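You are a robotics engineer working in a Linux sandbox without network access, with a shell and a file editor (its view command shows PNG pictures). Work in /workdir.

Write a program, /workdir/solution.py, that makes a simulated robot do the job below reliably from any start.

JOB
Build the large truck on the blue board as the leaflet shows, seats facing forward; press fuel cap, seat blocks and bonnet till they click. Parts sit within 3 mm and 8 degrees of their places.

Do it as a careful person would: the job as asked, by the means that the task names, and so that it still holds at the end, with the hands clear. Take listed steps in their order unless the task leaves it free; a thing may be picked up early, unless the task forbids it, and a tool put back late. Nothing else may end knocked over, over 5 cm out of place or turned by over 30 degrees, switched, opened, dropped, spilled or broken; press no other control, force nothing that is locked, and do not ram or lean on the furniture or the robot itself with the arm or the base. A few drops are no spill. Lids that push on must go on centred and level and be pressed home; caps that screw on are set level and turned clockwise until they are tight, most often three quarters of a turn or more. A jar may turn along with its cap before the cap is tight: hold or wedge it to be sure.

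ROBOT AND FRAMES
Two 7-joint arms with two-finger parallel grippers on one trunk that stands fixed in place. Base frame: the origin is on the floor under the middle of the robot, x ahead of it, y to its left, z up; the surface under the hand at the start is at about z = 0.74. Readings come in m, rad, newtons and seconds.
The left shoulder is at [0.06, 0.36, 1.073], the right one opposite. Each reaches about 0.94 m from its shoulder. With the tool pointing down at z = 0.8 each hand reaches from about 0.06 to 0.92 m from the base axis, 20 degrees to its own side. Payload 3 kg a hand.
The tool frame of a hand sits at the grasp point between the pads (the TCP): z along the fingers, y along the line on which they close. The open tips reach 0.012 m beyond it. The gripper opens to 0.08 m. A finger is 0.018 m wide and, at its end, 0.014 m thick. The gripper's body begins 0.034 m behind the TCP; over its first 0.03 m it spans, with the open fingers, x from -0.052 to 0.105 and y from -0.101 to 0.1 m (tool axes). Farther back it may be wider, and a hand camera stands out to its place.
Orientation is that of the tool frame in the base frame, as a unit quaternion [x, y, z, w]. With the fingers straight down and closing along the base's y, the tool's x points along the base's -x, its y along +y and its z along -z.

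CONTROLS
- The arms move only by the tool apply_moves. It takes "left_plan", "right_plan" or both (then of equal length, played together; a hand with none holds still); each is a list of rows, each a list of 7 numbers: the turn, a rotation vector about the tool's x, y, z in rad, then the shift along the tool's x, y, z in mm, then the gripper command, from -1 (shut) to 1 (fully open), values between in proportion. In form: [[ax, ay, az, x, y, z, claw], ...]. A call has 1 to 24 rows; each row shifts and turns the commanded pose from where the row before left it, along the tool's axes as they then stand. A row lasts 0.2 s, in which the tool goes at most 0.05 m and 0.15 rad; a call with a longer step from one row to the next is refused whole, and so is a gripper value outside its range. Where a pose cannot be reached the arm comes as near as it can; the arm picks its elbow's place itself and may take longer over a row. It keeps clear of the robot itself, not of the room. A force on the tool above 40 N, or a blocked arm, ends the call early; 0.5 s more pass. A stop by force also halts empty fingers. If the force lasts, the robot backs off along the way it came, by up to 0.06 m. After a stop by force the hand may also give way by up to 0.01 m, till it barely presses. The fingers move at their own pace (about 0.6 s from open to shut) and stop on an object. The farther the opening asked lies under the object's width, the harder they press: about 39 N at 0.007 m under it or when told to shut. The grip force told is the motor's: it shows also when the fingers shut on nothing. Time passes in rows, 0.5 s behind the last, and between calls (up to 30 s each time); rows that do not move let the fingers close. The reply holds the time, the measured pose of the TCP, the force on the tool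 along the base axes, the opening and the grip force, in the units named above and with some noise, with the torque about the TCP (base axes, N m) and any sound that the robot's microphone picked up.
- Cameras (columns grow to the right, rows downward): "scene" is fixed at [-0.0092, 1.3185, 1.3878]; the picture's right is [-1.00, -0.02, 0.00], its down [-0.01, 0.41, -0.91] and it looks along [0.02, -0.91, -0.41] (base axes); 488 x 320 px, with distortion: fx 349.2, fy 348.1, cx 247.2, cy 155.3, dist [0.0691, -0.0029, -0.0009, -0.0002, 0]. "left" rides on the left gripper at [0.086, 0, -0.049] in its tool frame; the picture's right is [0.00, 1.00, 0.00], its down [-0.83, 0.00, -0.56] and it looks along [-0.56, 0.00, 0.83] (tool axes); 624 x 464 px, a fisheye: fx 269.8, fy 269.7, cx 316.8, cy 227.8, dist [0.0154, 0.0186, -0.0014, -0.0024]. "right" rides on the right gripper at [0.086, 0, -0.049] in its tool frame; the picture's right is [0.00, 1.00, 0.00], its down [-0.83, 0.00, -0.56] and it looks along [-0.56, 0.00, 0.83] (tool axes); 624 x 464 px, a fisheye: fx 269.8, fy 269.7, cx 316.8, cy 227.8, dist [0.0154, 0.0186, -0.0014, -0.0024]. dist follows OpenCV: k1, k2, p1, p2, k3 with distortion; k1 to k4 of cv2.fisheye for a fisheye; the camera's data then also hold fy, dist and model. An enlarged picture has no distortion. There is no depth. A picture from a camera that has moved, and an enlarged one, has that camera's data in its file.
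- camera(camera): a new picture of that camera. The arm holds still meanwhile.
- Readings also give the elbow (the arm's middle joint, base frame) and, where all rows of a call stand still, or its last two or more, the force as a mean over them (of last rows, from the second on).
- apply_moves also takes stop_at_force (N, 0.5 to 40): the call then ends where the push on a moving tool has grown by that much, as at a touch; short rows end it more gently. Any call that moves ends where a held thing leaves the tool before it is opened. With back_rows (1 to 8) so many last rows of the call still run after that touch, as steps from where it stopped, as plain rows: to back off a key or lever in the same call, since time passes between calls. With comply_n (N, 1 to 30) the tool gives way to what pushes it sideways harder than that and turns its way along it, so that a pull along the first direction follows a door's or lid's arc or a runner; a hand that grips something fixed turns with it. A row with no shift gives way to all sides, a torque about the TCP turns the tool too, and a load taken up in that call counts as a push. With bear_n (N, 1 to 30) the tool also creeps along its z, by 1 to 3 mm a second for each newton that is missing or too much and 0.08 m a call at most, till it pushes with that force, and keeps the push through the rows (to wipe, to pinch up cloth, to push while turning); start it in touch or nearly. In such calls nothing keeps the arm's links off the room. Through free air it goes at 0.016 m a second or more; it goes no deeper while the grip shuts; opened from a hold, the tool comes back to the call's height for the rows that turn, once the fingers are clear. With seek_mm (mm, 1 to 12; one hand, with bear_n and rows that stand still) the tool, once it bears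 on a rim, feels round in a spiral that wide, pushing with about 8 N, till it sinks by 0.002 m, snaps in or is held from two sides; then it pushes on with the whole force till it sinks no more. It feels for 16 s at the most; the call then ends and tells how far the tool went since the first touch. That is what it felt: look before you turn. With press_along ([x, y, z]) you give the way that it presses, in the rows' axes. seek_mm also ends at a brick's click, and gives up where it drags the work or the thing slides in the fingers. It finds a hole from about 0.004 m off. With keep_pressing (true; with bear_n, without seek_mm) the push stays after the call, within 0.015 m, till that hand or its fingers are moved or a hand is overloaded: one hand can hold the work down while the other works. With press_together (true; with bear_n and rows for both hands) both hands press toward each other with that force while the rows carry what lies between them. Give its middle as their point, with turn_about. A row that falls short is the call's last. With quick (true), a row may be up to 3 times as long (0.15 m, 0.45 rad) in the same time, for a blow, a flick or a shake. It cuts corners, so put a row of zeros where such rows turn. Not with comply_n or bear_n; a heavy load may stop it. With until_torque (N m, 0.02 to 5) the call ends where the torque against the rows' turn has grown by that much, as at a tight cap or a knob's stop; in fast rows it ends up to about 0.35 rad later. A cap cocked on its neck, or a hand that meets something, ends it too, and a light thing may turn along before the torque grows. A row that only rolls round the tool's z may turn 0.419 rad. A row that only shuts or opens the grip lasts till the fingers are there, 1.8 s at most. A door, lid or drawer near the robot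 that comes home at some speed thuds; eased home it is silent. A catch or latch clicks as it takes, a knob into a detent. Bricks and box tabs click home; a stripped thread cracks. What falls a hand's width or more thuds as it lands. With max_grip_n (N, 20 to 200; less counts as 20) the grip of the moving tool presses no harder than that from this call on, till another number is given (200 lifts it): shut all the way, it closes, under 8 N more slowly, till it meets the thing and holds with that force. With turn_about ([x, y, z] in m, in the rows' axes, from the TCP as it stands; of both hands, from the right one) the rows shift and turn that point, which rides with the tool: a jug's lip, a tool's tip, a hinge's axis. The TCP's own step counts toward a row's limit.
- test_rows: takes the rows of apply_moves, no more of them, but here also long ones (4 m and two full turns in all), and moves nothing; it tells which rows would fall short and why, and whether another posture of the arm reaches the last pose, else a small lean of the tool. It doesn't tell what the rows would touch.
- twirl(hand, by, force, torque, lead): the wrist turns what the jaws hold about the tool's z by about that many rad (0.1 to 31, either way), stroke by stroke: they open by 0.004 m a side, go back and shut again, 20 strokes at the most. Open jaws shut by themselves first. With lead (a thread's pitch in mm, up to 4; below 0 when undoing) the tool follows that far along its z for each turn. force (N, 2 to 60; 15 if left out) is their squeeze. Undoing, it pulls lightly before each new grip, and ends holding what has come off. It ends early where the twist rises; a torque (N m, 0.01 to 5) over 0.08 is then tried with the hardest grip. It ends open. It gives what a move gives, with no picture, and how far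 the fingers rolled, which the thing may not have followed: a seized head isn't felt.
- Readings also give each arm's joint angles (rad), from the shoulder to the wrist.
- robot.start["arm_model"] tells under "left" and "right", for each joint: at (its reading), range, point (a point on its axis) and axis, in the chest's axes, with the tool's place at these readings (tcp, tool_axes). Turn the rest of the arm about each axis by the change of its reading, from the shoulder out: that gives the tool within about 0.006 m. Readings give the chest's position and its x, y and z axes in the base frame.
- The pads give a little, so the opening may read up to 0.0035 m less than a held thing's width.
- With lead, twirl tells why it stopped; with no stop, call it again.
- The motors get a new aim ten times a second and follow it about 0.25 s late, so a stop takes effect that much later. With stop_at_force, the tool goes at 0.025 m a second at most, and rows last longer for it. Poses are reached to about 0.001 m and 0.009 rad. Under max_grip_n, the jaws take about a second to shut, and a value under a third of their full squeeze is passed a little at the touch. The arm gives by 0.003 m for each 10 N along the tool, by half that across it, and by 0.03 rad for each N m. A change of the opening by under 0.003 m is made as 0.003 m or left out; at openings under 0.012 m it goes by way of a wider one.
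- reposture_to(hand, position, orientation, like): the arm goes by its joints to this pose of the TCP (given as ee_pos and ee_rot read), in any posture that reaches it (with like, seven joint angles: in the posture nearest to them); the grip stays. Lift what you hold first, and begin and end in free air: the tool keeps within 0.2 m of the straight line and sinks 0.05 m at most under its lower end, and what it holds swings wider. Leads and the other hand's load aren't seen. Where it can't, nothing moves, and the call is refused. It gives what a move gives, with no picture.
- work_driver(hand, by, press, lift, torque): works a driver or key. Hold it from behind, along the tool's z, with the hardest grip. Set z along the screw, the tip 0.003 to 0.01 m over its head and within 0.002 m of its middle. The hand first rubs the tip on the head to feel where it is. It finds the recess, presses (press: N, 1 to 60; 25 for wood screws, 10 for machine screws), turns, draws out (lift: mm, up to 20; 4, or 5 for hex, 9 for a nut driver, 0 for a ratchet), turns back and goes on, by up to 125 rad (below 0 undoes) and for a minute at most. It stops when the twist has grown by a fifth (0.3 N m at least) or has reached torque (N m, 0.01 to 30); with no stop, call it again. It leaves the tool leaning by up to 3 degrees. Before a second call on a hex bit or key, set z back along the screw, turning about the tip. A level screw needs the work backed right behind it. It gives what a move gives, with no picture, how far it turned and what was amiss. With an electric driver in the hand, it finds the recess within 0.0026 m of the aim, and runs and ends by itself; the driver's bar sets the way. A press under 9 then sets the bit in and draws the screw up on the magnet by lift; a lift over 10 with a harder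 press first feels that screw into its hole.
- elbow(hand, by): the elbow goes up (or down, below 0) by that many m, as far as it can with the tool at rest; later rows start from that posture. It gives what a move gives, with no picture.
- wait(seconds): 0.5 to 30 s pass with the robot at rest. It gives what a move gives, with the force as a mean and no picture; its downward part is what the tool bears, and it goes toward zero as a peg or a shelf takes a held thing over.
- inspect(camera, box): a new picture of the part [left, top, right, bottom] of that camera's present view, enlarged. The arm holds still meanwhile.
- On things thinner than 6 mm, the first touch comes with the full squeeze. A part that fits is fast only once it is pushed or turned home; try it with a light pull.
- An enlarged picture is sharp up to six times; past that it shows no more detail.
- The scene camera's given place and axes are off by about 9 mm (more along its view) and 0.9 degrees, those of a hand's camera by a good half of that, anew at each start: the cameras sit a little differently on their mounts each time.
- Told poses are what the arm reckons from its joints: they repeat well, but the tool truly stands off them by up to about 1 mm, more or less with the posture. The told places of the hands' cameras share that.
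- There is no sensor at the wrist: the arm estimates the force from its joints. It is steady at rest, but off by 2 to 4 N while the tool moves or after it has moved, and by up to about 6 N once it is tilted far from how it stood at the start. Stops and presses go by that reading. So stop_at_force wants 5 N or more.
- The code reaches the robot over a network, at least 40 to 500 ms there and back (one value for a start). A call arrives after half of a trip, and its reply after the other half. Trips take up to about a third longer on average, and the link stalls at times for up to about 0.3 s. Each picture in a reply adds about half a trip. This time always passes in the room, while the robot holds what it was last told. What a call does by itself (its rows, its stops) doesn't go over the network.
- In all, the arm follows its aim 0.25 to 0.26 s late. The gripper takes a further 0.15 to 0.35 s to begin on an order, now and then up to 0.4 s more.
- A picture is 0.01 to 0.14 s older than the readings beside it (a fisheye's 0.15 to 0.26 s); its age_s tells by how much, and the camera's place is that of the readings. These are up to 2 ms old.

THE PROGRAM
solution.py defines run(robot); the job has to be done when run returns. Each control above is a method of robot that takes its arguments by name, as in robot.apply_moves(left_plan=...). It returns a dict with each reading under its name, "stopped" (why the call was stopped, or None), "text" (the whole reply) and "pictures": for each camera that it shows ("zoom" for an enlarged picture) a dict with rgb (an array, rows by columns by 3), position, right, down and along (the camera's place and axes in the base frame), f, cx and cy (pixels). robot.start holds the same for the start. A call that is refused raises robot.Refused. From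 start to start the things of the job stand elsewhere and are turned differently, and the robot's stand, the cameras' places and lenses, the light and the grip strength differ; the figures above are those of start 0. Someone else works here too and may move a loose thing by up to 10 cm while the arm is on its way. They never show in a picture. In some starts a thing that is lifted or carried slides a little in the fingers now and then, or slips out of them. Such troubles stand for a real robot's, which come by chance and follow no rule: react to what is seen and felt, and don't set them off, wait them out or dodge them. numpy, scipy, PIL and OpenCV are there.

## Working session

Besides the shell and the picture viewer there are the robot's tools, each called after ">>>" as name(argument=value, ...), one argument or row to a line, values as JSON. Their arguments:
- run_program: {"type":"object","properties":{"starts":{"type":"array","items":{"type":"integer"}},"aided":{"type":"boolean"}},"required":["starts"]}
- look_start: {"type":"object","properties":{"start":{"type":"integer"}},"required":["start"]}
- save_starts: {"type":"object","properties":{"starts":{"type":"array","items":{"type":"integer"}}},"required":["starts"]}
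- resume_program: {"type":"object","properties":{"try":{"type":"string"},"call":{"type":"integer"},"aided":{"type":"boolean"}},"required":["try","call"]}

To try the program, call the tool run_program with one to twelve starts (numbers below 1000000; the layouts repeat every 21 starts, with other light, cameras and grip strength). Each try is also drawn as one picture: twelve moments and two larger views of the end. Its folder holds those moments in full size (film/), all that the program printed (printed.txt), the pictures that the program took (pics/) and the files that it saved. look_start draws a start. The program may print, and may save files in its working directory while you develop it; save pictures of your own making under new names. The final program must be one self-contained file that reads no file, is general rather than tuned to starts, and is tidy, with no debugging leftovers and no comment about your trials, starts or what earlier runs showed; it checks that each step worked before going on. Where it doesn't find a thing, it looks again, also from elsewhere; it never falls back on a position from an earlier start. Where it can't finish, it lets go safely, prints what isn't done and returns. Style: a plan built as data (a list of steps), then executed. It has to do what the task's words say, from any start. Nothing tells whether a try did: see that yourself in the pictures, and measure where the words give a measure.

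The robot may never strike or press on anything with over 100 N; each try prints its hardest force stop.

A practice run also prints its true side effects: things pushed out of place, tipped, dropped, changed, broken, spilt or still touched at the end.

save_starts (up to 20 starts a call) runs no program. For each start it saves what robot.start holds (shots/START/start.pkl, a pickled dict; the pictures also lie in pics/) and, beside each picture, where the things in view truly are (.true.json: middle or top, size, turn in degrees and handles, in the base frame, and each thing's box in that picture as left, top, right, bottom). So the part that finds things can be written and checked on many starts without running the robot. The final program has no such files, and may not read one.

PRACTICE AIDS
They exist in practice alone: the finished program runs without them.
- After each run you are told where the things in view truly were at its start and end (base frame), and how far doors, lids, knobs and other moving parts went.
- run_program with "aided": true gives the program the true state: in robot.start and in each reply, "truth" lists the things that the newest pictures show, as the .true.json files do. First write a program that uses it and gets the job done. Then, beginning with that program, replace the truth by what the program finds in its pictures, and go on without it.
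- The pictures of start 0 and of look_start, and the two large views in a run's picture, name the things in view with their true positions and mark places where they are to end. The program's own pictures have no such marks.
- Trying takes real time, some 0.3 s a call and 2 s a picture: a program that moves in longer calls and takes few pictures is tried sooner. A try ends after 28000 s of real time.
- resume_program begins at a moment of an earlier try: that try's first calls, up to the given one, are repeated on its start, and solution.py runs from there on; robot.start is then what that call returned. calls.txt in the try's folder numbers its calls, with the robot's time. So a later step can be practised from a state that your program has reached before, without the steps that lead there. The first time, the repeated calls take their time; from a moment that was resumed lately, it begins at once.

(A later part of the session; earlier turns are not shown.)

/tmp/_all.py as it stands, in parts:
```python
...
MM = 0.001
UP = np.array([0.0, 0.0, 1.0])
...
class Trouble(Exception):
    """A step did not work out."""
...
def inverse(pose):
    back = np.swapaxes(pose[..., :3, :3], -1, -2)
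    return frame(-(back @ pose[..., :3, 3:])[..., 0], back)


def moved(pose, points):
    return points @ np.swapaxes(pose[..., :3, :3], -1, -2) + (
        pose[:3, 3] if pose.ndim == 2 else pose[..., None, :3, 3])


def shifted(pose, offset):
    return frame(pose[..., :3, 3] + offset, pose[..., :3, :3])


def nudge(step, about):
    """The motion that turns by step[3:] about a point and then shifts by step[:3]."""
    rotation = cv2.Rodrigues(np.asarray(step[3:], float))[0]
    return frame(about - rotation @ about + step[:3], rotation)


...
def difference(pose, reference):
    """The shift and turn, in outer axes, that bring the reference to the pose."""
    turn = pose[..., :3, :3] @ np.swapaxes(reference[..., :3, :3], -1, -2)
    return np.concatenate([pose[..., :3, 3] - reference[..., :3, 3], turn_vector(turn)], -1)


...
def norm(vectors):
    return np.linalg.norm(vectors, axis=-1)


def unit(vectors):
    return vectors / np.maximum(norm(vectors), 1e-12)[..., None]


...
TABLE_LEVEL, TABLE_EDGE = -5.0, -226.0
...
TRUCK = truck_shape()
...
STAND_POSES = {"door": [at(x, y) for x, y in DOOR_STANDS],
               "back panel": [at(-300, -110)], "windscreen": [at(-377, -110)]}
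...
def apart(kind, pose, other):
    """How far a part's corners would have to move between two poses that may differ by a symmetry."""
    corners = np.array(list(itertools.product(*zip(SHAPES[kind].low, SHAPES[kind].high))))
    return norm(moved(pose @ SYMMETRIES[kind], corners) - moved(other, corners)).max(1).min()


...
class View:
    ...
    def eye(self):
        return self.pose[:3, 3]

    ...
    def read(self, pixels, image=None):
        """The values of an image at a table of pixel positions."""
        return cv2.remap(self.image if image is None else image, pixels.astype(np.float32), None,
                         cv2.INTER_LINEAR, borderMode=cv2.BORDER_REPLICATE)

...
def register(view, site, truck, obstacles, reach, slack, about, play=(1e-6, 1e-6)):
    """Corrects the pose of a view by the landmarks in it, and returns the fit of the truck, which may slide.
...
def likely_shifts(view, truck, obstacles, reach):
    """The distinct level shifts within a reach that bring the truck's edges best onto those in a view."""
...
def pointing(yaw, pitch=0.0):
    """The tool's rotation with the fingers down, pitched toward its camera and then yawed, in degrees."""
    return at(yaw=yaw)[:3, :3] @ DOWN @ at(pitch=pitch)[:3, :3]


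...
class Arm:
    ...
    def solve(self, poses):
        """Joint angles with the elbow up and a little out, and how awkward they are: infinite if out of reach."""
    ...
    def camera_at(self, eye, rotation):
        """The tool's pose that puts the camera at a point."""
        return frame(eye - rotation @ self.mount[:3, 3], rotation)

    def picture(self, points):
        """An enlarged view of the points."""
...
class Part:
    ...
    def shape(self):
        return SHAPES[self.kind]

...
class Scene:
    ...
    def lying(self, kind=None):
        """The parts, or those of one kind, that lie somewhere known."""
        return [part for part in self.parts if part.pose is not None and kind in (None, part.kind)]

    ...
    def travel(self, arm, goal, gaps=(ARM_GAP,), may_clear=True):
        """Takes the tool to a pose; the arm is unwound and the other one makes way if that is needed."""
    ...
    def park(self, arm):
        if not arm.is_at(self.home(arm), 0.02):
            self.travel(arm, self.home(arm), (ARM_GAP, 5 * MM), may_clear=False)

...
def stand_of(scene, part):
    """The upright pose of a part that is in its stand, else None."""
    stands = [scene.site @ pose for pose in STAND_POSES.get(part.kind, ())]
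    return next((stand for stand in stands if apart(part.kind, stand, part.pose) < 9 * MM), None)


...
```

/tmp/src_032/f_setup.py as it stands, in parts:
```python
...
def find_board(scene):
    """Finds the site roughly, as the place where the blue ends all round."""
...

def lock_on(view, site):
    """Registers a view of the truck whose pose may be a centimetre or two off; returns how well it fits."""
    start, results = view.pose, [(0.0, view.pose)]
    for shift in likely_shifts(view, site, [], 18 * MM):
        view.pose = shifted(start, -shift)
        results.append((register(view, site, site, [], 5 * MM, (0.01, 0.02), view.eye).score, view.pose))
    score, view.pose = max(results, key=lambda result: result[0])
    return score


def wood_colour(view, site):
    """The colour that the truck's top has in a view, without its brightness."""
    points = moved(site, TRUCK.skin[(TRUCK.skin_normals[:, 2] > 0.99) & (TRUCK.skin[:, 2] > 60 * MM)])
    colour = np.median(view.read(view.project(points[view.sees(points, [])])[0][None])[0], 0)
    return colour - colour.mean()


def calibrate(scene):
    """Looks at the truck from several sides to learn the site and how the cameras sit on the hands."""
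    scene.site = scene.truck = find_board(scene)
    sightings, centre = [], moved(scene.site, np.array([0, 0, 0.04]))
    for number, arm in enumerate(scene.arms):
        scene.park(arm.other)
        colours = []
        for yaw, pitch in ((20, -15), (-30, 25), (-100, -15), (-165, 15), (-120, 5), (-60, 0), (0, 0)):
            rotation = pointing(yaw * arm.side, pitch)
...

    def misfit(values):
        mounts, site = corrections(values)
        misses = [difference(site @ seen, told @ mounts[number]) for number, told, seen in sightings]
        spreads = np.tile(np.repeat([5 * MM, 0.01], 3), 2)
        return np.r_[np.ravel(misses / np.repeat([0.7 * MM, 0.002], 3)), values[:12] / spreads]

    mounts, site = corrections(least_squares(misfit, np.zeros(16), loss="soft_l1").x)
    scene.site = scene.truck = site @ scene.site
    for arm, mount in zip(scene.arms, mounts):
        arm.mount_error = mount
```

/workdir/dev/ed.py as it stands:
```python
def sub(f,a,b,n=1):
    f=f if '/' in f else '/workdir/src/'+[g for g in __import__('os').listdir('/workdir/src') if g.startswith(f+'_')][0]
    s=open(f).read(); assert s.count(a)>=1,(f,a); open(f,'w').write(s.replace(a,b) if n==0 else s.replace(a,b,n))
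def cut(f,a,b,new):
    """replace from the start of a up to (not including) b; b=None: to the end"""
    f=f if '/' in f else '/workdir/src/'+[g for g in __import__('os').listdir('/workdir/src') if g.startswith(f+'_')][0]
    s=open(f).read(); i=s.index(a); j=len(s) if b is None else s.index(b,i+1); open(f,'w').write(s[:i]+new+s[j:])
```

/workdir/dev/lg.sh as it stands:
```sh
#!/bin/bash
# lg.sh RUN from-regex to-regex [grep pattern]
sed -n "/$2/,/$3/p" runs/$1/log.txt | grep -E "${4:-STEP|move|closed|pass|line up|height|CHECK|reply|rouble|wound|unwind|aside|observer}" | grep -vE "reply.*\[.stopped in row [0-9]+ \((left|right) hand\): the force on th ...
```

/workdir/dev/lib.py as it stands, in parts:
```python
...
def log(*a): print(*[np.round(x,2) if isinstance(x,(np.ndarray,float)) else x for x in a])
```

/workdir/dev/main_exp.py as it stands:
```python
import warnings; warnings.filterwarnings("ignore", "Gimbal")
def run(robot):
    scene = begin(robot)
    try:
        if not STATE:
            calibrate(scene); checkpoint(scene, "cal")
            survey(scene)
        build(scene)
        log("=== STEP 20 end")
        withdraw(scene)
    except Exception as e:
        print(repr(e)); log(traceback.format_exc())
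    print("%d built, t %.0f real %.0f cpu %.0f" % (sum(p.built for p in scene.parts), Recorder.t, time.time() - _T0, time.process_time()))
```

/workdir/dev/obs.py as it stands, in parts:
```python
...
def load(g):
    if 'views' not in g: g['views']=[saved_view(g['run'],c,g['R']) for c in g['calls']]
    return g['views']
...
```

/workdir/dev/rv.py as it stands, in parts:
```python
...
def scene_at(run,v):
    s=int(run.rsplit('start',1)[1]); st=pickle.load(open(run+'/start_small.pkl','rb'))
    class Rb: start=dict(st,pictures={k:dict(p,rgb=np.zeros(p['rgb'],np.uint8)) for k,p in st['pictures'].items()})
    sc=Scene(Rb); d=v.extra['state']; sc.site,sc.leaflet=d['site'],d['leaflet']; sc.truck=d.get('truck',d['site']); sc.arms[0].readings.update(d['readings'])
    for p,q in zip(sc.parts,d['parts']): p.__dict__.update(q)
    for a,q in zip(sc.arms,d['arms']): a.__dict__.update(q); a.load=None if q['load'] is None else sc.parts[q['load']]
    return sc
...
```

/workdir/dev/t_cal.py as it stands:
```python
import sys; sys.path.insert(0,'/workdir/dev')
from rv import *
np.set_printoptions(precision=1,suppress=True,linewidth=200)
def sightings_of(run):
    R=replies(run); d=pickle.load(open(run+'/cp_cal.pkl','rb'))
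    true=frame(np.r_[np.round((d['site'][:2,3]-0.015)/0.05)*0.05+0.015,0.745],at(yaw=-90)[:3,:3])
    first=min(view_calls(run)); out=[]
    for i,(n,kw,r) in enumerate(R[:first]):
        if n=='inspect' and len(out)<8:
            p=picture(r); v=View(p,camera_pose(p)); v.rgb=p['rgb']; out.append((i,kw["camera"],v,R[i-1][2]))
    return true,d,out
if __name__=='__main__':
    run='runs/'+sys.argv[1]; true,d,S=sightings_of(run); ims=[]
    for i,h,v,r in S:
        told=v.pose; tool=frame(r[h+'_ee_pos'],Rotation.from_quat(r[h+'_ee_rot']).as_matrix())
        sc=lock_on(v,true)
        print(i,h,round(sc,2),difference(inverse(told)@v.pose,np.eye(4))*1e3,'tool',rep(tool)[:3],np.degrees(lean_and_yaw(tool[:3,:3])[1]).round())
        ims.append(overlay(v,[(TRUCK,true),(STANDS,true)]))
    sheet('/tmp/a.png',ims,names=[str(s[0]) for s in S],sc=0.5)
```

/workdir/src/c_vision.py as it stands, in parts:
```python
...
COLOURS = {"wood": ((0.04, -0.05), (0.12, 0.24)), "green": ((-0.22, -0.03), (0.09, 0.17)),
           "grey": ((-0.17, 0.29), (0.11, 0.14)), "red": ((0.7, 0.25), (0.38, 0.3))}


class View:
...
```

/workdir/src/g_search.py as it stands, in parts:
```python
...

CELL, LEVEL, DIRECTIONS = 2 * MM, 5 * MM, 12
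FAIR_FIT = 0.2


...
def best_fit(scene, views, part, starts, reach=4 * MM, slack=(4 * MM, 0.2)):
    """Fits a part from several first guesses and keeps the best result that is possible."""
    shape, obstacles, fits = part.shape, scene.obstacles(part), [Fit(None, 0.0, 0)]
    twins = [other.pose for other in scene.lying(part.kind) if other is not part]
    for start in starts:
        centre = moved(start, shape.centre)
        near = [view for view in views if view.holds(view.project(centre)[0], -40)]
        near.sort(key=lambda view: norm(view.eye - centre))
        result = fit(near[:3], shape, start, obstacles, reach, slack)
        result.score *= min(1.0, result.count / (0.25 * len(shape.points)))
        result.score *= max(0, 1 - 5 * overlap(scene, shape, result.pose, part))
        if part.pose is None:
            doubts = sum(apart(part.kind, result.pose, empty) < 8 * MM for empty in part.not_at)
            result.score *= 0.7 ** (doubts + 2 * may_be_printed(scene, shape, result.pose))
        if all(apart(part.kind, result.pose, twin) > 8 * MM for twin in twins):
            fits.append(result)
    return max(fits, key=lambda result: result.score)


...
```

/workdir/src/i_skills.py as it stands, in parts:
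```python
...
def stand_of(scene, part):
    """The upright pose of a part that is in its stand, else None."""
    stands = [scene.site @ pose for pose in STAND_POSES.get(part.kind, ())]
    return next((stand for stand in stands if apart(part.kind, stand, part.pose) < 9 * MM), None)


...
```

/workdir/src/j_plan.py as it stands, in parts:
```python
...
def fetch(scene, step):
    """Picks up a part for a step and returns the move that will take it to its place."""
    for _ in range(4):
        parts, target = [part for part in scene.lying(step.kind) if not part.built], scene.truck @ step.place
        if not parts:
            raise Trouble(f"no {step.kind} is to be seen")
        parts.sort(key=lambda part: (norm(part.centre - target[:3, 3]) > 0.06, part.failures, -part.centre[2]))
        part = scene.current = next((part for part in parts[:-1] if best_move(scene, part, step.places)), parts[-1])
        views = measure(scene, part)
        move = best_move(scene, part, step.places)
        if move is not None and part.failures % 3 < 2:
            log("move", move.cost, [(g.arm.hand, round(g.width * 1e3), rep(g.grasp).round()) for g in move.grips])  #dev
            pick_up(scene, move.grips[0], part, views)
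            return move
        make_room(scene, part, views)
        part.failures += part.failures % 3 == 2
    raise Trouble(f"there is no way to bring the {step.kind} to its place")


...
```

View /tmp/a.png

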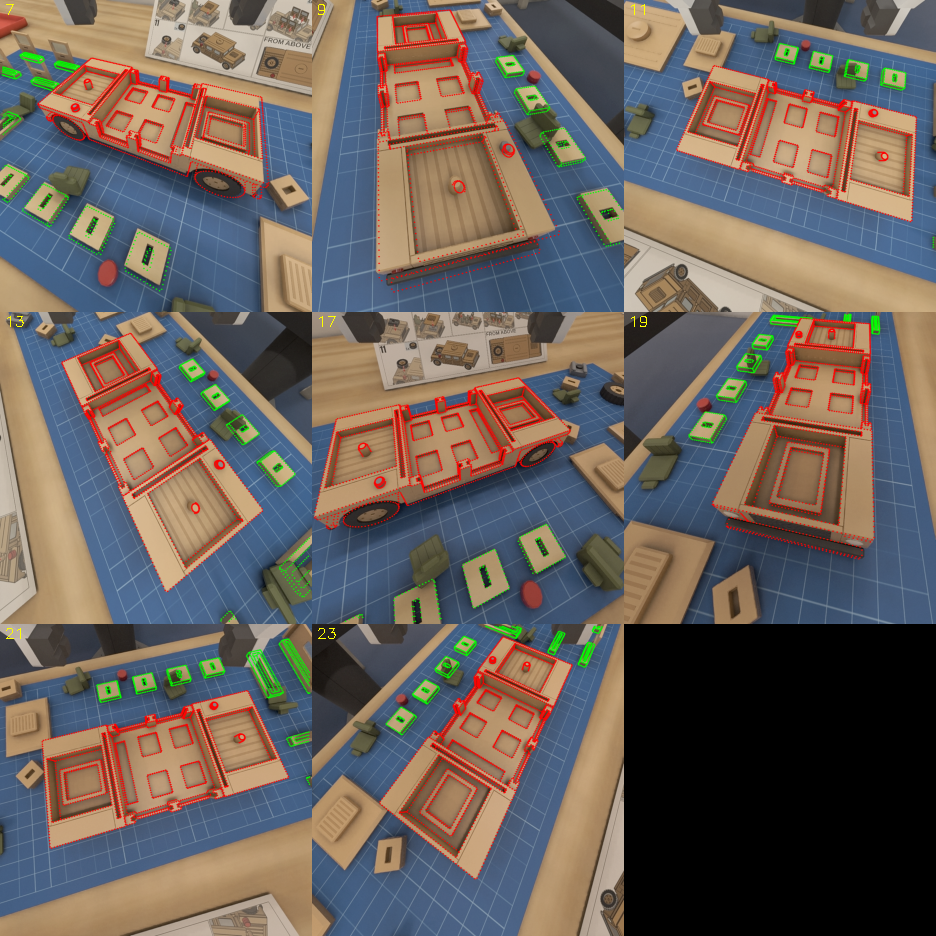

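```bash
cd /workdir; cat src/h_grasps.py; W=190 bash dev/lg.sh 033_start16 "again 17 " "STEP 19 " "put down" | head -4
```

```text
# ---------------------------------------------------------------- choosing a grasp

ROUND_KINDS = ("fuel cap", "spare tyre", "roof")
APPROACH_GAP, RELEASE_GAP, NARROWEST = 7 * MM, 4 * MM, 14 * MM
STANDOFF, RUN_UP, MOST_LEAN = 35 * MM, 100 * MM, np.radians(70)
SHUT_TIPS = layers((8, 13.5, 10), (9.5, 25, -21))
MEETING_SPOTS = [(0, -110), (230, -30), (-200, -30), (0, 60)]
TOOL_AXES = [np.array([(-side, 0, 0), (0, 0, 1), (0, side, 0)]) for side in SIDES]


def pinches(shape, view):
    """Grasps that come in along the y of a frame and close along its z, as (point, width, cost)."""
    under, top, first = shape.raster(inverse(view))
    middle = round(moved(inverse(view), shape.centre)[0] / MM) - first[0]
    for x in range(middle % 4, len(top), 4):
        strip, pad = slice(max(0, x - 10), x + 11), slice(max(0, x - 8), x + 9)
        start = np.isfinite(top[strip]).any(0).argmax()
        for tip in start + np.array([4, 6, 8, 10, 13, 16, 20, 25]):
            low, high = under[strip, :tip + 1].min(), top[strip, :tip + 1].max()
            touch = np.argwhere((under[pad, :tip] < low + 0.35 * MM) & (top[pad, :tip] > high - 0.35 * MM))
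            touch = touch[touch[:, 1] > tip - 21] + [pad.start, 0]
            if len(touch) >= 12 and high - low < FULL_OPENING - APPROACH_GAP:
                contact = moved(view, np.r_[(touch.mean(0) + first) * MM, (low + high) / 2])
                cost = (4 / norm(touch.std(0))) ** 2 + ((touch[:, 0].mean() - x) / 6) ** 2
                cost += (5 / (tip - touch[:, 1].min())) ** 2
                cost += (norm((contact - shape.centre)[:2]) / (16 * MM)) ** 2
                yield np.r_[(first + [x, tip]) * MM - [0, TIP], (low + high) / 2], high - low, cost


@functools.lru_cache(None)
def grasps(kind):
    """The tool's poses on a part that hold it firmly; for each the width, a cost and the number of its rotation."""
    shape, found = SHAPES[kind], []
    axes = [at(yaw=yaw, roll=90) for yaw in range(0, 180, 15 if kind in ROUND_KINDS else 90)] + [at()]
    for number, view in enumerate(axis @ spin for axis in axes for spin in SPINS):
        for point, width, cost in pinches(shape, view):
            for flip, rotation in enumerate(TOOL_AXES):
                pose = view @ frame(point, rotation)
                if cost < 6 and PALM.distance(moved(inverse(pose), shape.hull_points)).min() > 5 * MM:
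                    found.append((pose, width, cost, 2 * number + flip))
    return [np.array(column) for column in zip(*found)]


def gape_for(width):
    """The opening with which the fingers come in; it is wider for a thin panel, which may lean."""
    return np.where(width < THIN, 20 * MM, np.maximum(NARROWEST, width + APPROACH_GAP))


def stance_costs(relief, poses, openings):
    """How much the tool leans and how tight it is for the hand to come and go; infinite where it cannot."""
    lean = np.arccos(np.clip(-poses[:, 2, 2], -1, 1))
    costs = np.where(lean < MOST_LEAN, (lean / 0.8) ** 2, np.inf)
    for chunk in np.array_split(np.flatnonzero(np.isfinite(costs)), 1 + len(poses) // 1000):
        fingers = finger_points(np.maximum(openings[chunk], NARROWEST * (openings[chunk] > 0)))
        finger_room = np.min([relief.room(moved(backed(poses[chunk], way), fingers)) for way in (0, 0.012, 0.024)], 0)
        palm_room = np.min([relief.room(moved(backed(poses[chunk], way), PALM_POINTS)) for way in (0, STANDOFF)], 0)
        costs[chunk] += np.interp(finger_room, [1, 2, 4, 8], [2.0, 0.8, 0.2, 0], left=np.inf)
        costs[chunk] += np.interp(palm_room, [4, 8, 20], [2.5, 0.8, 0], left=np.inf)
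    return costs


def reach_costs(scene, relief, arm, poses):
    """How awkward it is for an arm to work at poses and to draw back from them."""
    joints, awkward = arm.solve(np.vstack([poses, shifted(backed(poses, STANDOFF), 0.04 * UP)]))
    awkward[~scene.arm_is_clear(arm, joints, relief)] = np.inf
    return awkward.reshape(2, -1).max(0) + 4 * np.maximum(0, -arm.side * poses[:, 1, 3])


def cheapest(costs, count, groups=None, each=1):
    """The numbers of the lowest finite costs, best first, with only so many from each group."""
    order = np.argsort(costs)[:np.isfinite(costs).sum()]
    if groups is not None:
        by_group = np.argsort(groups[order], kind="stable")
        members = groups[order][by_group]
        order = order[np.sort(by_group[np.arange(len(order)) - np.searchsorted(members, members) < each])]
    return order[:count]


@dataclass
class Grip:
    """An arm's hold on a part: the tool's pose in the part's frame, the width held and what a skew adds to it."""
    arm: Arm
    grasp: np.ndarray
    width: float
    extra: float = 0.0

    @property
    def gape(self):
        return float(gape_for(self.width)) + self.extra


@dataclass
class Move:
    """A way to take a part to a target pose: in one grip, or in two with a pose where it changes hands."""
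    part: Part
    target: np.ndarray
    cost: float
    grips: list
    meeting: np.ndarray = None


def direct_moves(scene, relief, part, pick_costs, targets):
    poses, widths, _, rotations = grasps(part.kind)
    usable = np.flatnonzero(np.isfinite(pick_costs))
    target, grasp = np.repeat(np.arange(len(targets)), len(usable)), np.tile(usable, len(targets))
    costs = pick_costs[grasp] + stance_costs(relief, targets[target] @ poses[grasp], widths[grasp] + RELEASE_GAP)
    order = cheapest(costs, 300, 1000 * target + rotations[grasp])
    for arm in scene.arms if len(order) else ():
        total = costs[order] + sum(reach_costs(scene, relief, arm, ends @ poses[grasp[order]])
                                   for ends in (part.pose, targets[target[order]]))
        best = order[total.argmin()]
        yield Move(part, targets[target[best]], total.min(), [Grip(arm, poses[grasp[best]], widths[grasp[best]])])


def share_part(grip, poses, widths):
    """Which of some grasps leave room for a hand that has the part already, as one comes and the other goes."""
    fits = poses[:, :3, 2] @ grip.grasp[:3, 2] < 0.55
    fingers = finger_points(widths + APPROACH_GAP / 2)[:, ::3]
    palms = np.broadcast_to(PALM_POINTS[::2], (len(poses), *PALM_POINTS[::2].shape))
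    for going, coming in ((0, 0), (0, 0.02), (0.02, 0), (0, 0.05), (0.05, 0)):
        for points, margin in ((fingers, 3 * MM), (palms, 8 * MM)):
            for shape, pose in hand_bodies(backed(grip.grasp, going), grip.width + APPROACH_GAP / 2)[::-1]:
                placed = moved(inverse(pose) @ backed(poses[fits], coming), points[fits])
                fits[fits] = shape.distance(placed).min(1) > margin
    return fits


def meeting_pose(scene, relief, part, grips):
    """The best pose in the air for a part to change hands at, and its cost."""
    first, second = (grip.grasp[:3, 2] for grip in sorted(grips, key=lambda grip: grip.arm.side))
    level = Rotation.align_vectors([(0, 1, 0), -UP], [unit(first - second), unit(first + second + 1e-6)], [100, 1])[0]
    rotations = np.array([at(yaw=yaw, pitch=pitch)[:3, :3] for yaw in (-40, -20, 0, 20, 40)
                          for pitch in range(-90, 91, 30)]) @ level.as_matrix()
    centres = moved(scene.site, np.array([(x, y, z) for x, y in MEETING_SPOTS for z in (150, 200)]) * MM)
    meetings = frame(centres[:, None] - rotations @ part.shape.centre, rotations).reshape(-1, 4, 4)
    floor = scene.site[2, 3]
    costs = 8 * (meetings[:, 2, 3] - floor) + 2 * (relief.height(meetings[:, :3, 3]) > floor + 0.025)
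    links = []
    for grip in grips:
        poses = meetings @ grip.grasp
        costs += np.where(relief.room(moved(poses, PALM_POINTS[::3])) < 20, np.inf, (1 + poses[:, 2, 2]) ** 2)
        joints, awkward = grip.arm.solve(np.vstack([poses, backed(poses, RUN_UP + 20 * MM)]))
        awkward[~scene.arm_is_clear(grip.arm, joints, relief)] = np.inf
        joints, drawn_back = np.split(joints, 2)
        costs += np.where(np.abs(joints - drawn_back).max(1) < 1.2, awkward.reshape(2, -1).max(0), np.inf)
        links.append(grip.arm.links(joints))
    costs[norm(links[0][:, :, None] - links[1][:, None]).min((1, 2)) < 2 * LINK_RADIUS + 0.05] = np.inf
    return meetings[costs.argmin()], costs.min()


def passing_moves(scene, relief, part, offers, target):
    """Moves that begin with one of some (cost, grip) offers of one arm and end in the other hand."""
    poses, widths, costs, rotations = grasps(part.kind)
    costs = costs + stance_costs(relief, target @ poses, widths + RELEASE_GAP)
    places, pairs = cheapest(costs, 200, rotations, 8), {}
    if not offers or not len(places):
        return
    taker = offers[0][1].arm.other
    costs = costs[places] + reach_costs(scene, relief, taker, target @ poses[places])
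    for cost, grip in offers:
        fits = cost + costs < sorted([np.inf] * 6 + [total for total, _ in pairs.values()])[5]
        fits[fits] = share_part(grip, poses[places[fits]], widths[places[fits]])
        for k in cheapest(np.where(fits, costs, np.inf), 3, rotations[places]):
            turns = grip.grasp[:3, :3].tobytes(), rotations[places[k]]
            if cost + costs[k] < pairs.get(turns, [np.inf])[0]:
                pairs[turns] = cost + costs[k], [grip, Grip(taker, poses[places[k]], widths[places[k]])]
    for total, grips in sorted(pairs.values(), key=lambda pair: pair[0])[:6]:
        meeting, cost = meeting_pose(scene, relief, part, grips)
        yield Move(part, target, total + cost, grips, meeting)


def best_of(moves):
    return min((move for move in moves if np.isfinite(move.cost)), key=lambda move: move.cost, default=None)


def best_move(scene, part, places):
    """The best way to take a lying part to any of some places on the truck; None if there is none."""
    poses, widths, costs, rotations = grasps(part.kind)
    relief, targets = scene.relief(part), scene.truck @ places
    costs = costs + stance_costs(relief, part.pose @ poses, gape_for(widths))
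    moves, picks = list(direct_moves(scene, relief, part, costs, targets)), cheapest(costs, 150, rotations, 8)
    if len(picks) and all(move.cost > 10 for move in moves):
        for arm in scene.arms:
            totals = costs[picks] + reach_costs(scene, relief, arm, part.pose @ poses[picks])
            offers = [(totals[k], Grip(arm, poses[picks[k]], widths[picks[k]])) for k in cheapest(totals, len(picks))]
            moves += passing_moves(scene, relief, part, offers, targets[0])
    return best_of(moves)


def onward_move(scene, arm, places):
    """The best way to go on with a part as it is held now; each failure speaks more for a new grip."""
    grip, relief, targets = Grip(arm, inverse(arm.hold), arm.width), scene.relief(), scene.truck @ places
    costs = stance_costs(relief, targets @ grip.grasp, np.full(len(targets), arm.width + RELEASE_GAP))
    costs += reach_costs(scene, relief, arm, targets @ grip.grasp) + 3 * arm.load.failures
    return best_of([Move(arm.load, targets[costs.argmin()], costs.min(), [grip]),
                    *passing_moves(scene, relief, arm.load, [(3, grip)], targets[0])])


def steep_grasps(part, each):
    """The numbers of the best grasps that come from above, with so many for each rotation."""
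    poses, _, costs, rotations = grasps(part.kind)
    return cheapest(np.where((part.pose @ poses)[:, 2, 2] < -0.65, costs, np.inf), 20 * each, rotations, each)


def any_grip(scene, part, ignored=None):
    """The best grip for just lifting a part, with the fingers askew if there is no other room; else None."""
    (poses, widths, costs, rotations), steep = grasps(part.kind), steep_grasps(part, 60)
    reliefs, choices = (scene.relief(part, ignored), scene.relief(ignored)), [(np.inf, None)]
    for yaw, roll in sorted(itertools.product((0, -12, 12, -25, 25), (0, -8, 8, -16, 16)), key=norm):
        skew, penalty, relief = at(yaw=yaw, roll=roll), norm((yaw, roll)) / 5, reliefs[bool(yaw or roll)]
        if penalty < min(cost for cost, _ in choices):
            extras = np.tan(np.radians([abs(yaw), abs(roll)])) @ [21 * MM, 26 * MM]
            extras = extras + widths[steep] * (1 / skew[1, 1] - 1)
            openings, tools = gape_for(widths[steep]) + extras, part.pose @ poses[steep] @ skew
            totals = penalty + costs[steep] + stance_costs(relief, tools, openings)
            totals[openings >= FULL_OPENING] = np.inf
            best = cheapest(totals, 40, rotations[steep])
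            for arm in scene.arms if len(best) else ():
                reached = totals[best] + reach_costs(scene, relief, arm, tools[best])
                k = best[reached.argmin()]
                choices.append((reached.min(), Grip(arm, poses[steep[k]] @ skew, widths[steep[k]], extras[k])))
    return min(choices, key=lambda choice: choice[0])[1]


def way_from_under(scene, arm):
    """The shortest free level shift that leaves nothing over a held part; None if it needs none or has none."""
    body, hand = moved(arm.load_pose, arm.load.shape.hull_points), moved(arm.pose, finger_points(arm.opening))
    things, relief = [(shape, inverse(pose)) for shape, pose in scene.obstacles(arm.load)], scene.relief()

    def is_covered(shift):
        places = [(shape, moved(back, body + shift), moved(back, 100 * UP)) for shape, back in things]
        return any(shape.hides(near[shape.distance(near) > 3 * MM], sky, 2.5 * MM).any() for shape, near, sky in places)

    def inside(shift):
        return np.any([shape.distance(moved(back, body + shift)) < -MM for shape, back in things], 0).mean()

    ways, caught = [spin[:3, 0] for spin in SPINS] if is_covered(0) else [], inside(0) + 0.01
    for distance in np.arange(4, 50, 4) * MM:
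        ways = [way for way in ways if inside(distance * way) < caught and relief.room(hand + distance * way)]
        for way in ways:
            if not is_covered(distance * way):
                return distance * way
    return None


def free_slides(scene, part):
    """The level shifts, one for each direction, that a part can slide by and then be grasped, with their costs."""
    (poses, widths, costs, _), steep, relief = grasps(part.kind), steep_grasps(part, 12), scene.relief(part)
    level = part.pose[:3, np.abs(part.pose[2, :3]).argmin()]
    openings = gape_for(widths[steep]) + 6 * MM
    for spin in SPINS:
        shifts = np.arange(0, 0.101, 0.01)[:, None] * unit(spin[:3, :3] @ level * [1, 1, 0])
        body = moved(shifted(part.pose, shifts), part.shape.skin)
        blocked = (relief.height(body) > body[..., 2] + 2 * MM).mean(1)
        outside = BOARD.distance(moved(inverse(scene.site), np.r_[part.centre[:2], scene.site[2, 3]] + shifts))
        free = np.logical_and.accumulate(blocked < blocked[0] + 0.004) & (outside < max(5 * MM, outside[0]))
        shifts = shifts[free][2:]
        stances = [stance_costs(relief, shifted(part.pose, shift) @ poses[steep], openings) for shift in shifts]
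        totals = [(costs[steep] + stance).min() + 20 * norm(shift) for shift, stance in zip(shifts, stances)]
        if np.isfinite(totals).any():
            yield shifts[np.argmin(totals)], min(totals)


def first_touch(part, tools, direction):
    """How far the shut fingers go from some poses until they meet a part, and how badly they would push it there."""
    every = max(1, len(part.shape.skin) // 1000)
    points, normals = moved(part.pose, part.shape.skin[::every]), part.shape.skin_normals[::every] @ part.pose[:3, :3].T
    falls = (direction @ tools[:, :3, :3] @ SHUT_TIPS.planes[:, :3].T)[:, None]
    crossing = SHUT_TIPS.heights(moved(inverse(tools), points)) / np.where(np.abs(falls) < 1e-6, 1e-6, falls)
    enters, leaves = np.where(falls > -1e-6, crossing, -1).max(-1), np.where(falls > -1e-6, 1, crossing).min(-1)
    ways = np.where(enters < leaves, enters, np.inf)
    patch = ways <= ways.min(1, keepdims=True) + 2.5 * MM
    patch = patch / patch.sum(1, keepdims=True)
    facing = unit(patch @ normals * [1, 1, 0]) @ -direction
    aside = (patch @ points - points.mean(0)) @ np.cross(UP, direction)
    return ways.min(1), 30 * (1 - facing) + (aside / (4 * MM)) ** 2


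def best_push(scene, part):
    """An arm, and the first and last pose of its shut fingers, to push a part to where it can be grasped; else None."""
    whole, rest, fingers = scene.relief(), scene.relief(part), finger_points(0.0)
    body, choices = moved(part.pose, part.shape.skin), [(np.inf, None)]
    floor, top = np.percentile(body[:, 2], (0, 90))
    levels = np.arange(floor + 2 * MM, max(top - 3 * MM, floor + 3 * MM), 4 * MM)
    tips = np.array([(*body.mean(0)[:2], level) for level in levels])
    for shift, cost in free_slides(scene, part):
        direction, heading = unit(shift), np.degrees(np.arctan2(shift[1], shift[0]))
        rotations = np.array([pointing(heading + yaw, pitch)
                              for yaw in range(0, 360, 90) for pitch in (0, -15, 15, -30, 30)])
        lowest = TIP * rotations[..., 2] * [1, 1, 0] + (rotations[:, 2] @ fingers.T).min(1)[:, None] * UP
        middles = frame(tips[:, None] - lowest, rotations).reshape(-1, 4, 4)
        backs = -np.arange(0, part.shape.radius + 0.04, 2 * MM)[:, None] * direction
        free = [whole.room(moved(shifted(middles, back), fingers)) >= 2 for back in backs]
        firsts = shifted(middles, backs[np.argmax(free, 0)])
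        run_ups, totals = first_touch(part, firsts, direction)
        usable = (run_ups > 0) & (run_ups < 0.03)
        firsts, ways = firsts[usable], shift + run_ups[usable, None] * direction
        totals = cost + totals[usable] + 60 * (firsts[:, 2, 3] - floor)
        path = [shifted(firsts, share * ways) for share in np.linspace(0, 1, 6)]
        totals += np.max([stance_costs(rest, poses, np.zeros(len(poses))) for poses in path], 0)
        best = cheapest(totals, 20)
        for arm in scene.arms if len(best) else ():
            ends = firsts[best], shifted(firsts[best], ways[best])
            reached = totals[best] + sum(reach_costs(scene, rest, arm, poses) for poses in ends)
            choices.append((reached.min(), (arm, *(poses[reached.argmin()] for poses in ends))))
    log("best push", min(choice[0] for choice in choices))  #dev
    return min(choices, key=lambda choice: choice[0])[1]


def free_place(scene, arm):
    """A pose on the board, as far from everything as can be, to lay down what a hand holds; None if there is none."""
    relief, shape, floor = scene.relief(), arm.load.shape, scene.site[2, 3]
    spots = moved(scene.site, np.array([(x, y, 0) for x in range(-400, 401, 10) for y in range(-170, 101, 10)]) * MM)
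    flats = ((relief.heights < floor + level).astype(np.uint8) for level in (3 * MM, 50 * MM))
    low, tall = (cv2.distanceTransform(flat, cv2.DIST_L2, 3).ravel()[relief.cells(spots)] for flat in flats)
    spare = low - shape.radius / MM
    costs = np.where(spare > 0, 0.1 * np.maximum(0, 25 - spare) + 0.04 * np.maximum(0, 125 - tall), np.inf)
    best = cheapest(costs, 30, (spots[:, :2] // 0.04 @ [100, 1]).astype(int))
    if not len(best):
        return None
    spins = np.array(SPINS[::2])[:, :3, :3]
    rotations = np.vstack([spins @ arm.load_pose[:3, :3], spins @ DOWN @ arm.hold[:3, :3]])
    centres = spots[best, None] - ((shape.corners - shape.centre) @ rotations[:, 2].T).min(0)[:, None] * UP
    places = frame(centres - rotations @ shape.centre, rotations).reshape(-1, 4, 4)
    tools = shifted(places, 2 * MM * UP) @ inverse(arm.hold)
    costs = (costs[best, None] + np.repeat([0, 4], len(spins))).ravel() + reach_costs(scene, relief, arm, tools)
    costs += stance_costs(relief, tools, np.full(len(tools), arm.opening + 2 * APPROACH_GAP))
    return places[costs.argmin()] if np.isfinite(costs.min()) else None
[661] put down door [190.1 -170.0 0.0 -150.1 0.0 0.18]
[1001] put down door [279.4 79.6 0.3 -115.4 -0.8 -0.53]
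[1053] put down door [176.8 -170.8 72.3 92.2 -1.1 174.98]
[1082] put down spare tyre [399.9 89.8 0.3 45.6 0.6 -0.37]
```

```bash
cd /workdir; export OMP_NUM_THREADS=1 OPENBLAS_NUM_THREADS=1; PYTHONPATH=dev python3 - <<'E'
from ed import *
cut('f','def lock_on(view, site):','def wood_colour','''def lock_on(view, site):
    """Registers a view of the truck whose pose may be a centimetre or two off; returns how well it fits."""
    told, starts, results = view.pose, [view.pose], []
    for depth in (0, -10 * MM, 10 * MM):
        view.pose = shifted(told, depth * told[:3, 2])
        starts += [shifted(view.pose, -shift) for shift in likely_shifts(view, site, [], 24 * MM)]
    for view.pose in starts:
        results.append((register(view, site, site, [], 5 * MM, (0.01, 0.02), view.eye).score, view.pose))
    score, view.pose = max(results, key=lambda result: result[0])
    return score


''')
s=open('src/f_setup.py').read()
s=s[:s.index('def calibrate(scene):')]+'''def sight_truck(scene, arm):
    """Views of the truck from several sides, each with the pose that the arm tells for it."""
    sightings, centre = [], moved(scene.site, 0.04 * UP)
    scene.park(arm.other)
    for yaw, pitch in ((20, -15), (-30, 25), (-100, -15), (-165, 15), (-120, 5), (-60, 0), (0, 0), (-140, -10)):
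        rotation = pointing(yaw * arm.side, pitch)
        pose = arm.camera_at(centre - 0.27 * rotation @ unit(np.array([-0.42, 0, 1])), rotation)
        if len(sightings) < 5 and arm.solve(pose[None])[1][0] < 2.5:
            try:
                scene.travel(arm, pose)
            except Trouble:
                continue
            view = arm.picture(moved(scene.site, TRUCK.corners))
            sightings.append((view, view.pose))
    return sightings


def clear_sightings(scene, arm, sightings):
    """Registers an arm's sightings anew and keeps those that fit about as well as the best one."""
    for view, told in sightings:
        view.pose = told @ arm.mount_error
    scores = [lock_on(view, scene.site) for view, _ in sightings]
    log("locks", arm.hand, np.array(scores) * 100)  #dev
    return [sighting for sighting, score in zip(sightings, scores) if score > max(FAIR_FIT, 0.72 * max(scores))]


def trim(scene, sightings):
    """Sets the site and the cameras' mounts to what agrees best with each arm's registered sightings."""
    centre = moved(scene.site, 0.04 * UP)

    def corrections(values):
        mounts = [nudge(values[k:k + 6], np.zeros(3)) for k in (0, 6)]
        return mounts, nudge(np.r_[values[12:15], 0, 0, values[15]], centre)

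    def misfit(values):
        mounts, site = corrections(values)
        misses = [difference(site @ view.pose, told @ mount)
                  for mount, seen in zip(mounts, sightings) for view, told in seen]
        spreads = np.tile(np.repeat([5 * MM, 0.01], 3), 2)
        return np.r_[np.ravel(misses / np.repeat([0.7 * MM, 0.002], 3)), values[:12] / spreads]

    mounts, site = corrections(least_squares(misfit, np.zeros(16), loss="soft_l1").x)
    scene.site = scene.truck = site @ scene.site
    for arm, mount, seen in zip(scene.arms, mounts, sightings):
        arm.mount_error = mount
        arm.white = np.median([wood_colour(view, inverse(site) @ scene.site) for view, _ in seen], 0)


def calibrate(scene):
    """Looks at the truck with both hands to learn the site and how the cameras sit on the hands."""
    scene.site = scene.truck = find_board(scene)
    sightings = [sight_truck(scene, arm) for arm in scene.arms]
    for _ in range(3):
        clear = [clear_sightings(scene, arm, seen) for arm, seen in zip(scene.arms, sightings)]
        if not all(clear):
            raise Trouble("a camera does not make out the truck")
        trim(scene, clear)
'''
s=s.replace('''    centre = moved(scene.site, 0.04 * UP)

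    def corrections''','''    centre = moved(scene.site, 0.04 * UP)

    def corrections''').replace('''    scene.site = scene.truck = site @ scene.site
    for arm, mount, seen in zip(scene.arms, mounts, sightings):
        arm.mount_error = mount
        arm.white = np.median([wood_colour(view, inverse(site) @ scene.site) for view, _ in seen], 0)
''','''    for arm, mount, seen in zip(scene.arms, mounts, sightings):
        arm.mount_error, arm.white = mount, np.median([wood_colour(view, scene.site) for view, _ in seen], 0)
    scene.site = scene.truck = site @ scene.site
''').replace('''    for view.pose in starts:
        results''','''    for start in starts:
        view.pose = start
        results''')
open('src/f_setup.py','w').write(s)
sub('g','''DIRECTIONS = 2 * MM, 5 * MM, 12
FAIR_FIT = 0.2
''','''DIRECTIONS = 2 * MM, 5 * MM, 12
''')
sub('c','''"red": ((0.7, 0.25), (0.38, 0.3))}
''','''"red": ((0.7, 0.25), (0.38, 0.3))}
FAIR_FIT = 0.2
''')
sub('g','''    twins = [other.pose for other in scene.lying(part.kind) if other is not part]''','''    twins = [other.centre for other in scene.lying(part.kind) if other is not part]''')
sub('g','''        if all(apart(part.kind, result.pose, twin) > 8 * MM for twin in twins):''','''        if all(norm(moved(result.pose, shape.centre) - twin) > 9 * MM for twin in twins):''')
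sub('i','''    return next((stand for stand in stands if apart(part.kind, stand, part.pose) < 9 * MM), None)''','''    return next((stand for stand in stands if norm(moved(stand, part.shape.centre) - part.centre) < 9 * MM), None)''')
sub('j','''        if move is not None and part.failures % 3 < 2:''','''        if move is not None and (part.failures % 3 < 2 or stand_of(scene, part) is not None):''')
sub('h','''    """A pose on the board, as far from everything as can be, to lay down what a hand holds; None if there is none."""
''','''    """A pose on the board, well away from everything, to lay down what a hand holds; None if there is none.

    A panel is given room to fall over.
    """
''')
sub('h','''    spare = low - shape.radius / MM
    costs = np.where(spare > 0, 0.1 * np.maximum(0, 25 - spare) + 0.04 * np.maximum(0, 125 - tall), np.inf)
''','''    spare = np.minimum(low, moved(inverse(scene.site), spots)[:, 1] / MM - TABLE_EDGE) - shape.radius / MM
    wanted = 90 if arm.load.kind in STAND_POSES else 25
    costs = np.where(spare > 0, 0.1 * np.maximum(0, wanted - spare) + 0.04 * np.maximum(0, 125 - tall), np.inf)
''')
E
python3 dev/build.py dev/main_exp.py; python3 dev/lint.py; cat dev/lib.py | head -30; cat > dev/t_cal2.py <<'E'
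import sys; sys.path.insert(0,'/workdir/dev')
from t_cal import *
import time
rng=np.random.default_rng(int(sys.argv[1]))
for name in sys.argv[2:]:
    run='runs/'+name; true,d,S=sightings_of(run)
    for trial in range(2):
        class V: extra=dict(state=d)
        sc=scene_at(run,V)
        sc.site=sc.truck=shifted(true,np.r_[rng.normal(0,8*MM,2),0]) if trial or name!='032_start16' else shifted(true,(0.001,-0.015,0))
        rough=(sc.site-true)[:2,3]*1e3; sightings=[]; want=[]
        for arm in sc.arms:
            m=nudge(np.r_[rng.normal(0,6*MM,3),rng.normal(0,0.008,3)],np.zeros(3)) if trial else arm.mount_error
            sightings.append([]); want.append(m)
            for i,h,v,r in S:
                if h==arm.hand:
                    v.told0=getattr(v,'told0',v.pose)
                    sightings[-1].append((v,v.told0@arm.mount_error@inverse(m)))
            arm.mount_error=np.eye(4)
        t=time.time(); out=[]
        for _ in range(3):
            clear=[clear_sightings(sc,arm,seen) for arm,seen in zip(sc.arms,sightings)]
            trim(sc,clear); out.append(([len(c) for c in clear],(difference(sc.site,true)*1e3)[[0,1,2,5]].round(1).tolist()))
        print(name,trial,'rough',rough,'mounts',[round(norm(m[:3,3])*1e3) for m in want],*out,'%.0fs'%(time.time()-t),flush=True)
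E
(python3 dev/t_cal2.py 1 032_start16 032_start14 032_start15 032_start12 028_start10 028_start11 > /tmp/c1.txt 2>&1 &  python3 dev/t_cal2.py 2 028_start13 025_start1 025_start7 025_start8 025_start9 024_start4 > /tmp/c2.txt 2>&1; wait); cat /tmp/c1.txt /tmp/c2.txt | grep -v locks
```

```text
2653 lines
once: ['__getattr__', 'numpy', 'zlib', 'base64']
import sys, os, glob, pickle, time
sys.path.insert(0,'/workdir/dev')
_src=''.join(open(f).read() for f in sorted(glob.glob('/workdir/src/*.py')))
open('/tmp/_all.py','w').write(_src)
exec(compile(_src,'/tmp/_all.py','exec'))
from sheet import sheet, L
np.set_printoptions(precision=2,suppress=True,linewidth=170)
def told(p):
    u,_,v=np.linalg.svd(np.stack([p['right'],p['down'],p['along']],1)); return frame(p['position'],u@v)
def mkview(f,x):
    p=L(f); v=View(p,told(p)@nudge(x,np.zeros(3))); v.rgb=p['rgb']; v.name=os.path.basename(f)[:-4]; return v
def overlay(v,items,obst=(),gamma=0.75,crop=None,sc=1):
    im=(255*(v.rgb/255.)**gamma).astype(np.uint8)
    im=cv2.resize(im,None,fx=sc,fy=sc,interpolation=cv2.INTER_CUBIC)
    allp=[]
    for k,(s,p) in enumerate(items):
        idx=visible_edges(v,s,p,[o for j,o in enumerate(items) if j!=k and o[0] is not BOARD]+list(obst))
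        uv=(v.project(moved(p,s.points[idx]))[0]+0.5)*sc-0.5; allp.append(uv)
        for a in uv: cv2.circle(im,(int(a[0]*16),int(a[1]*16)),14,(255,0,0) if k%2==0 else (0,255,0),-1,cv2.LINE_AA,4)
    if crop and len(allp[0]):
        c=(allp[0].min(0)+allp[0].max(0))/2; h=max((allp[0].max(0)-allp[0].min(0)).max()/2+15,30)
        im=cv2.resize(cv2.getRectSubPix(im,(int(2*h),int(2*h)),tuple(map(float,c))),(crop,crop),interpolation=cv2.INTER_AREA)
    return np.ascontiguousarray(im[::-1,::-1])
def edge_report(obs,shape,obst=(),width=0.5e-3,minn=6,thr=0.0):
    """obs: list of (view,pose). prints per straight edge the offset that the pictures show"""
    key=np.round(np.c_[shape.points-shape.tangents*(shape.points*shape.tangents).sum(1,keepdims=True),np.abs(shape.tangents)*1e-3]*1e3,1)+0.0
    keys,gid=np.unique(key,axis=0,return_inverse=True); gid=gid.ravel()
    off=np.zeros((len(keys),3))
    for w in (width,width/2,0.25e-3):
        A=np.zeros((len(keys),3,3)); b=np.zeros((len(keys),3)); n=np.zeros(len(keys)); m=np.zeros(len(keys))
032_start16 0 rough [  1. -15.] mounts [10, 7] ([4, 4], [0.9, -0.9, -0.7, -6.6]) ([4, 4], [0.9, -0.9, -0.8, -6.7]) ([4, 4], [0.9, -0.9, -0.8, -6.7]) 49s
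032_start16 1 rough [2.8 6.6] mounts [10, 3] ([4, 4], [0.8, -0.9, 0.3, -6.7]) ([4, 4], [0.8, -0.9, 0.3, -6.7]) ([4, 4], [0.8, -0.9, 0.3, -6.7]) 48s
032_start14 0 rough [-3.9  4.8] mounts [9, 3] ([4, 4], [0.1, 0.2, 0.2, -1.7]) ([4, 4], [0.1, 0.2, 0.2, -2.0]) ([4, 4], [0.1, 0.2, 0.2, -2.1]) 35s
032_start14 1 rough [ 0.3 -2.3] mounts [5, 20] ([4, 4], [-0.0, 0.2, 0.5, -1.7]) ([4, 4], [-0.0, 0.2, 0.5, -1.9]) ([4, 4], [-0.0, 0.2, 0.5, -1.9]) 48s
032_start15 0 rough [16.9 -8.9] mounts [5, 2] ([4, 4], [-0.1, 0.5, 0.0, -0.7]) ([4, 4], [-0.1, 0.5, 0.1, -0.5]) ([4, 4], [-0.1, 0.5, 0.1, -0.5]) 46s
032_start15 1 rough [-3.  16.3] mounts [6, 8] ([4, 4], [-0.1, 0.5, -0.0, -0.2]) ([4, 4], [-0.1, 0.5, -0.0, -0.2]) ([4, 4], [-0.1, 0.5, -0.0, -0.2]) 43s
032_start12 0 rough [ 0.3 -4.1] mounts [3, 11] ([4, 4], [-0.3, -0.2, 0.0, -1.2]) ([4, 4], [-0.3, -0.2, 0.0, -1.1]) ([4, 4], [-0.3, -0.2, 0.0, -1.2]) 45s
032_start12 1 rough [4.7 7.1] mounts [7, 9] ([4, 4], [-0.3, -0.2, -0.0, -1.2]) ([4, 4], [-0.3, -0.2, -0.1, -1.3]) ([4, 4], [-0.3, -0.2, -0.1, -1.3]) 52s
028_start10 0 rough [-7.9 -8.9] mounts [8, 7] ([4, 4], [0.7, -0.4, 0.0, -3.3]) ([4, 4], [0.7, -0.4, 0.0, -3.3]) ([4, 4], [0.7, -0.4, 0.0, -3.3]) 42s
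028_start10 1 rough [ 1.6 -3.7] mounts [11, 7] ([4, 4], [0.7, -0.4, -0.2, -4.2]) ([4, 4], [0.7, -0.4, -0.3, -4.2]) ([4, 4], [0.7, -0.4, -0.3, -4.2]) 46s
028_start11 0 rough [-0.9 -3.6] mounts [2, 11] ([4, 4], [0.4, -0.3, 0.1, -1.0]) ([4, 4], [0.4, -0.3, 0.1, -0.7]) ([4, 4], [0.4, -0.3, 0.2, -0.6]) 51s
028_start11 1 rough [6.2 1.5] mounts [13, 7] ([4, 4], [0.4, -0.3, 0.4, -1.0]) ([4, 4], [0.4, -0.3, 0.5, -0.8]) ([4, 4], [0.4, -0.4, 0.5, -0.7]) 50s
028_start13 0 rough [ 1.5 -4.2] mounts [8, 9] ([4, 4], [-0.4, 0.0, 0.2, -0.8]) ([4, 4], [-0.4, 0.0, 0.2, -0.8]) ([4, 4], [-0.4, 0.0, 0.2, -0.8]) 47s
028_start13 1 rough [ -3.3 -19.5] mounts [13, 6] ([3, 4], [-0.0, -0.1, 0.5, -1.6]) ([4, 4], [-0.4, 0.1, 0.1, -1.5]) ([4, 4], [-0.4, 0.0, 0.1, -1.5]) 47s
025_start1 0 rough [ 4.4 -4.9] mounts [7, 2] ([4, 4], [-0.6, -0.1, 0.5, -2.4]) ([4, 4], [-0.6, -0.1, 0.5, -2.4]) ([4, 4], [-0.6, -0.1, 0.5, -2.3]) 46s
025_start1 1 rough [ 1.  -7.1] mounts [6, 19] ([4, 4], [-0.6, -0.1, 0.7, -2.4]) ([4, 4], [-0.6, -0.1, 0.7, -2.4]) ([4, 4], [-0.6, -0.1, 0.7, -2.4]) 40s
025_start7 0 rough [8.6 5.8] mounts [7, 6] ([4, 4], [0.5, 0.8, -0.1, -0.0]) ([4, 4], [0.5, 0.8, -0.1, -0.0]) ([4, 4], [0.5, 0.8, -0.1, -0.0]) 37s
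025_start7 1 rough [1.7 2.3] mounts [9, 9] ([4, 4], [0.5, 0.8, -0.3, 0.1]) ([4, 4], [0.5, 0.8, -0.3, 0.1]) ([4, 4], [0.5, 0.8, -0.3, 0.1]) 50s
025_start8 0 rough [-15.   9.] mounts [5, 5] ([4, 4], [-0.4, 0.3, 0.8, -2.3]) ([4, 4], [-0.4, 0.3, 0.8, -2.3]) ([4, 4], [-0.4, 0.3, 0.8, -2.3]) 52s
025_start8 1 rough [  8.3 -11.3] mounts [7, 6] ([4, 4], [-0.4, 0.3, 1.0, -2.2]) ([4, 4], [-0.4, 0.3, 1.0, -2.3]) ([4, 4], [-0.4, 0.3, 1.0, -2.3]) 51s
025_start9 0 rough [ 5.2 -8.5] mounts [4, 6] ([4, 4], [0.6, 0.6, 0.6, -1.9]) ([4, 4], [0.6, 0.6, 0.6, -1.8]) ([4, 4], [0.6, 0.6, 0.6, -1.8]) 43s
025_start9 1 rough [-12.2 -19.5] mounts [12, 9] ([4, 3], [0.6, 0.8, 1.2, -0.9]) ([4, 4], [0.6, 0.6, 0.6, -1.3]) ([4, 4], [0.6, 0.6, 0.6, -1.3]) 58s
024_start4 0 rough [-2.2 -5.5] mounts [8, 6] ([4, 4], [-0.2, 0.6, 0.3, -1.3]) ([4, 4], [-0.2, 0.6, 0.3, -1.3]) ([4, 4], [-0.2, 0.6, 0.3, -1.3]) 51s
024_start4 1 rough [ 7.1 -0.8] mounts [7, 10] ([4, 4], [-0.2, 0.6, 0.3, -1.3]) ([4, 4], [-0.1, 0.6, 0.3, -1.3]) ([4, 4], [-0.1, 0.6, 0.3, -1.3]) 52s
```

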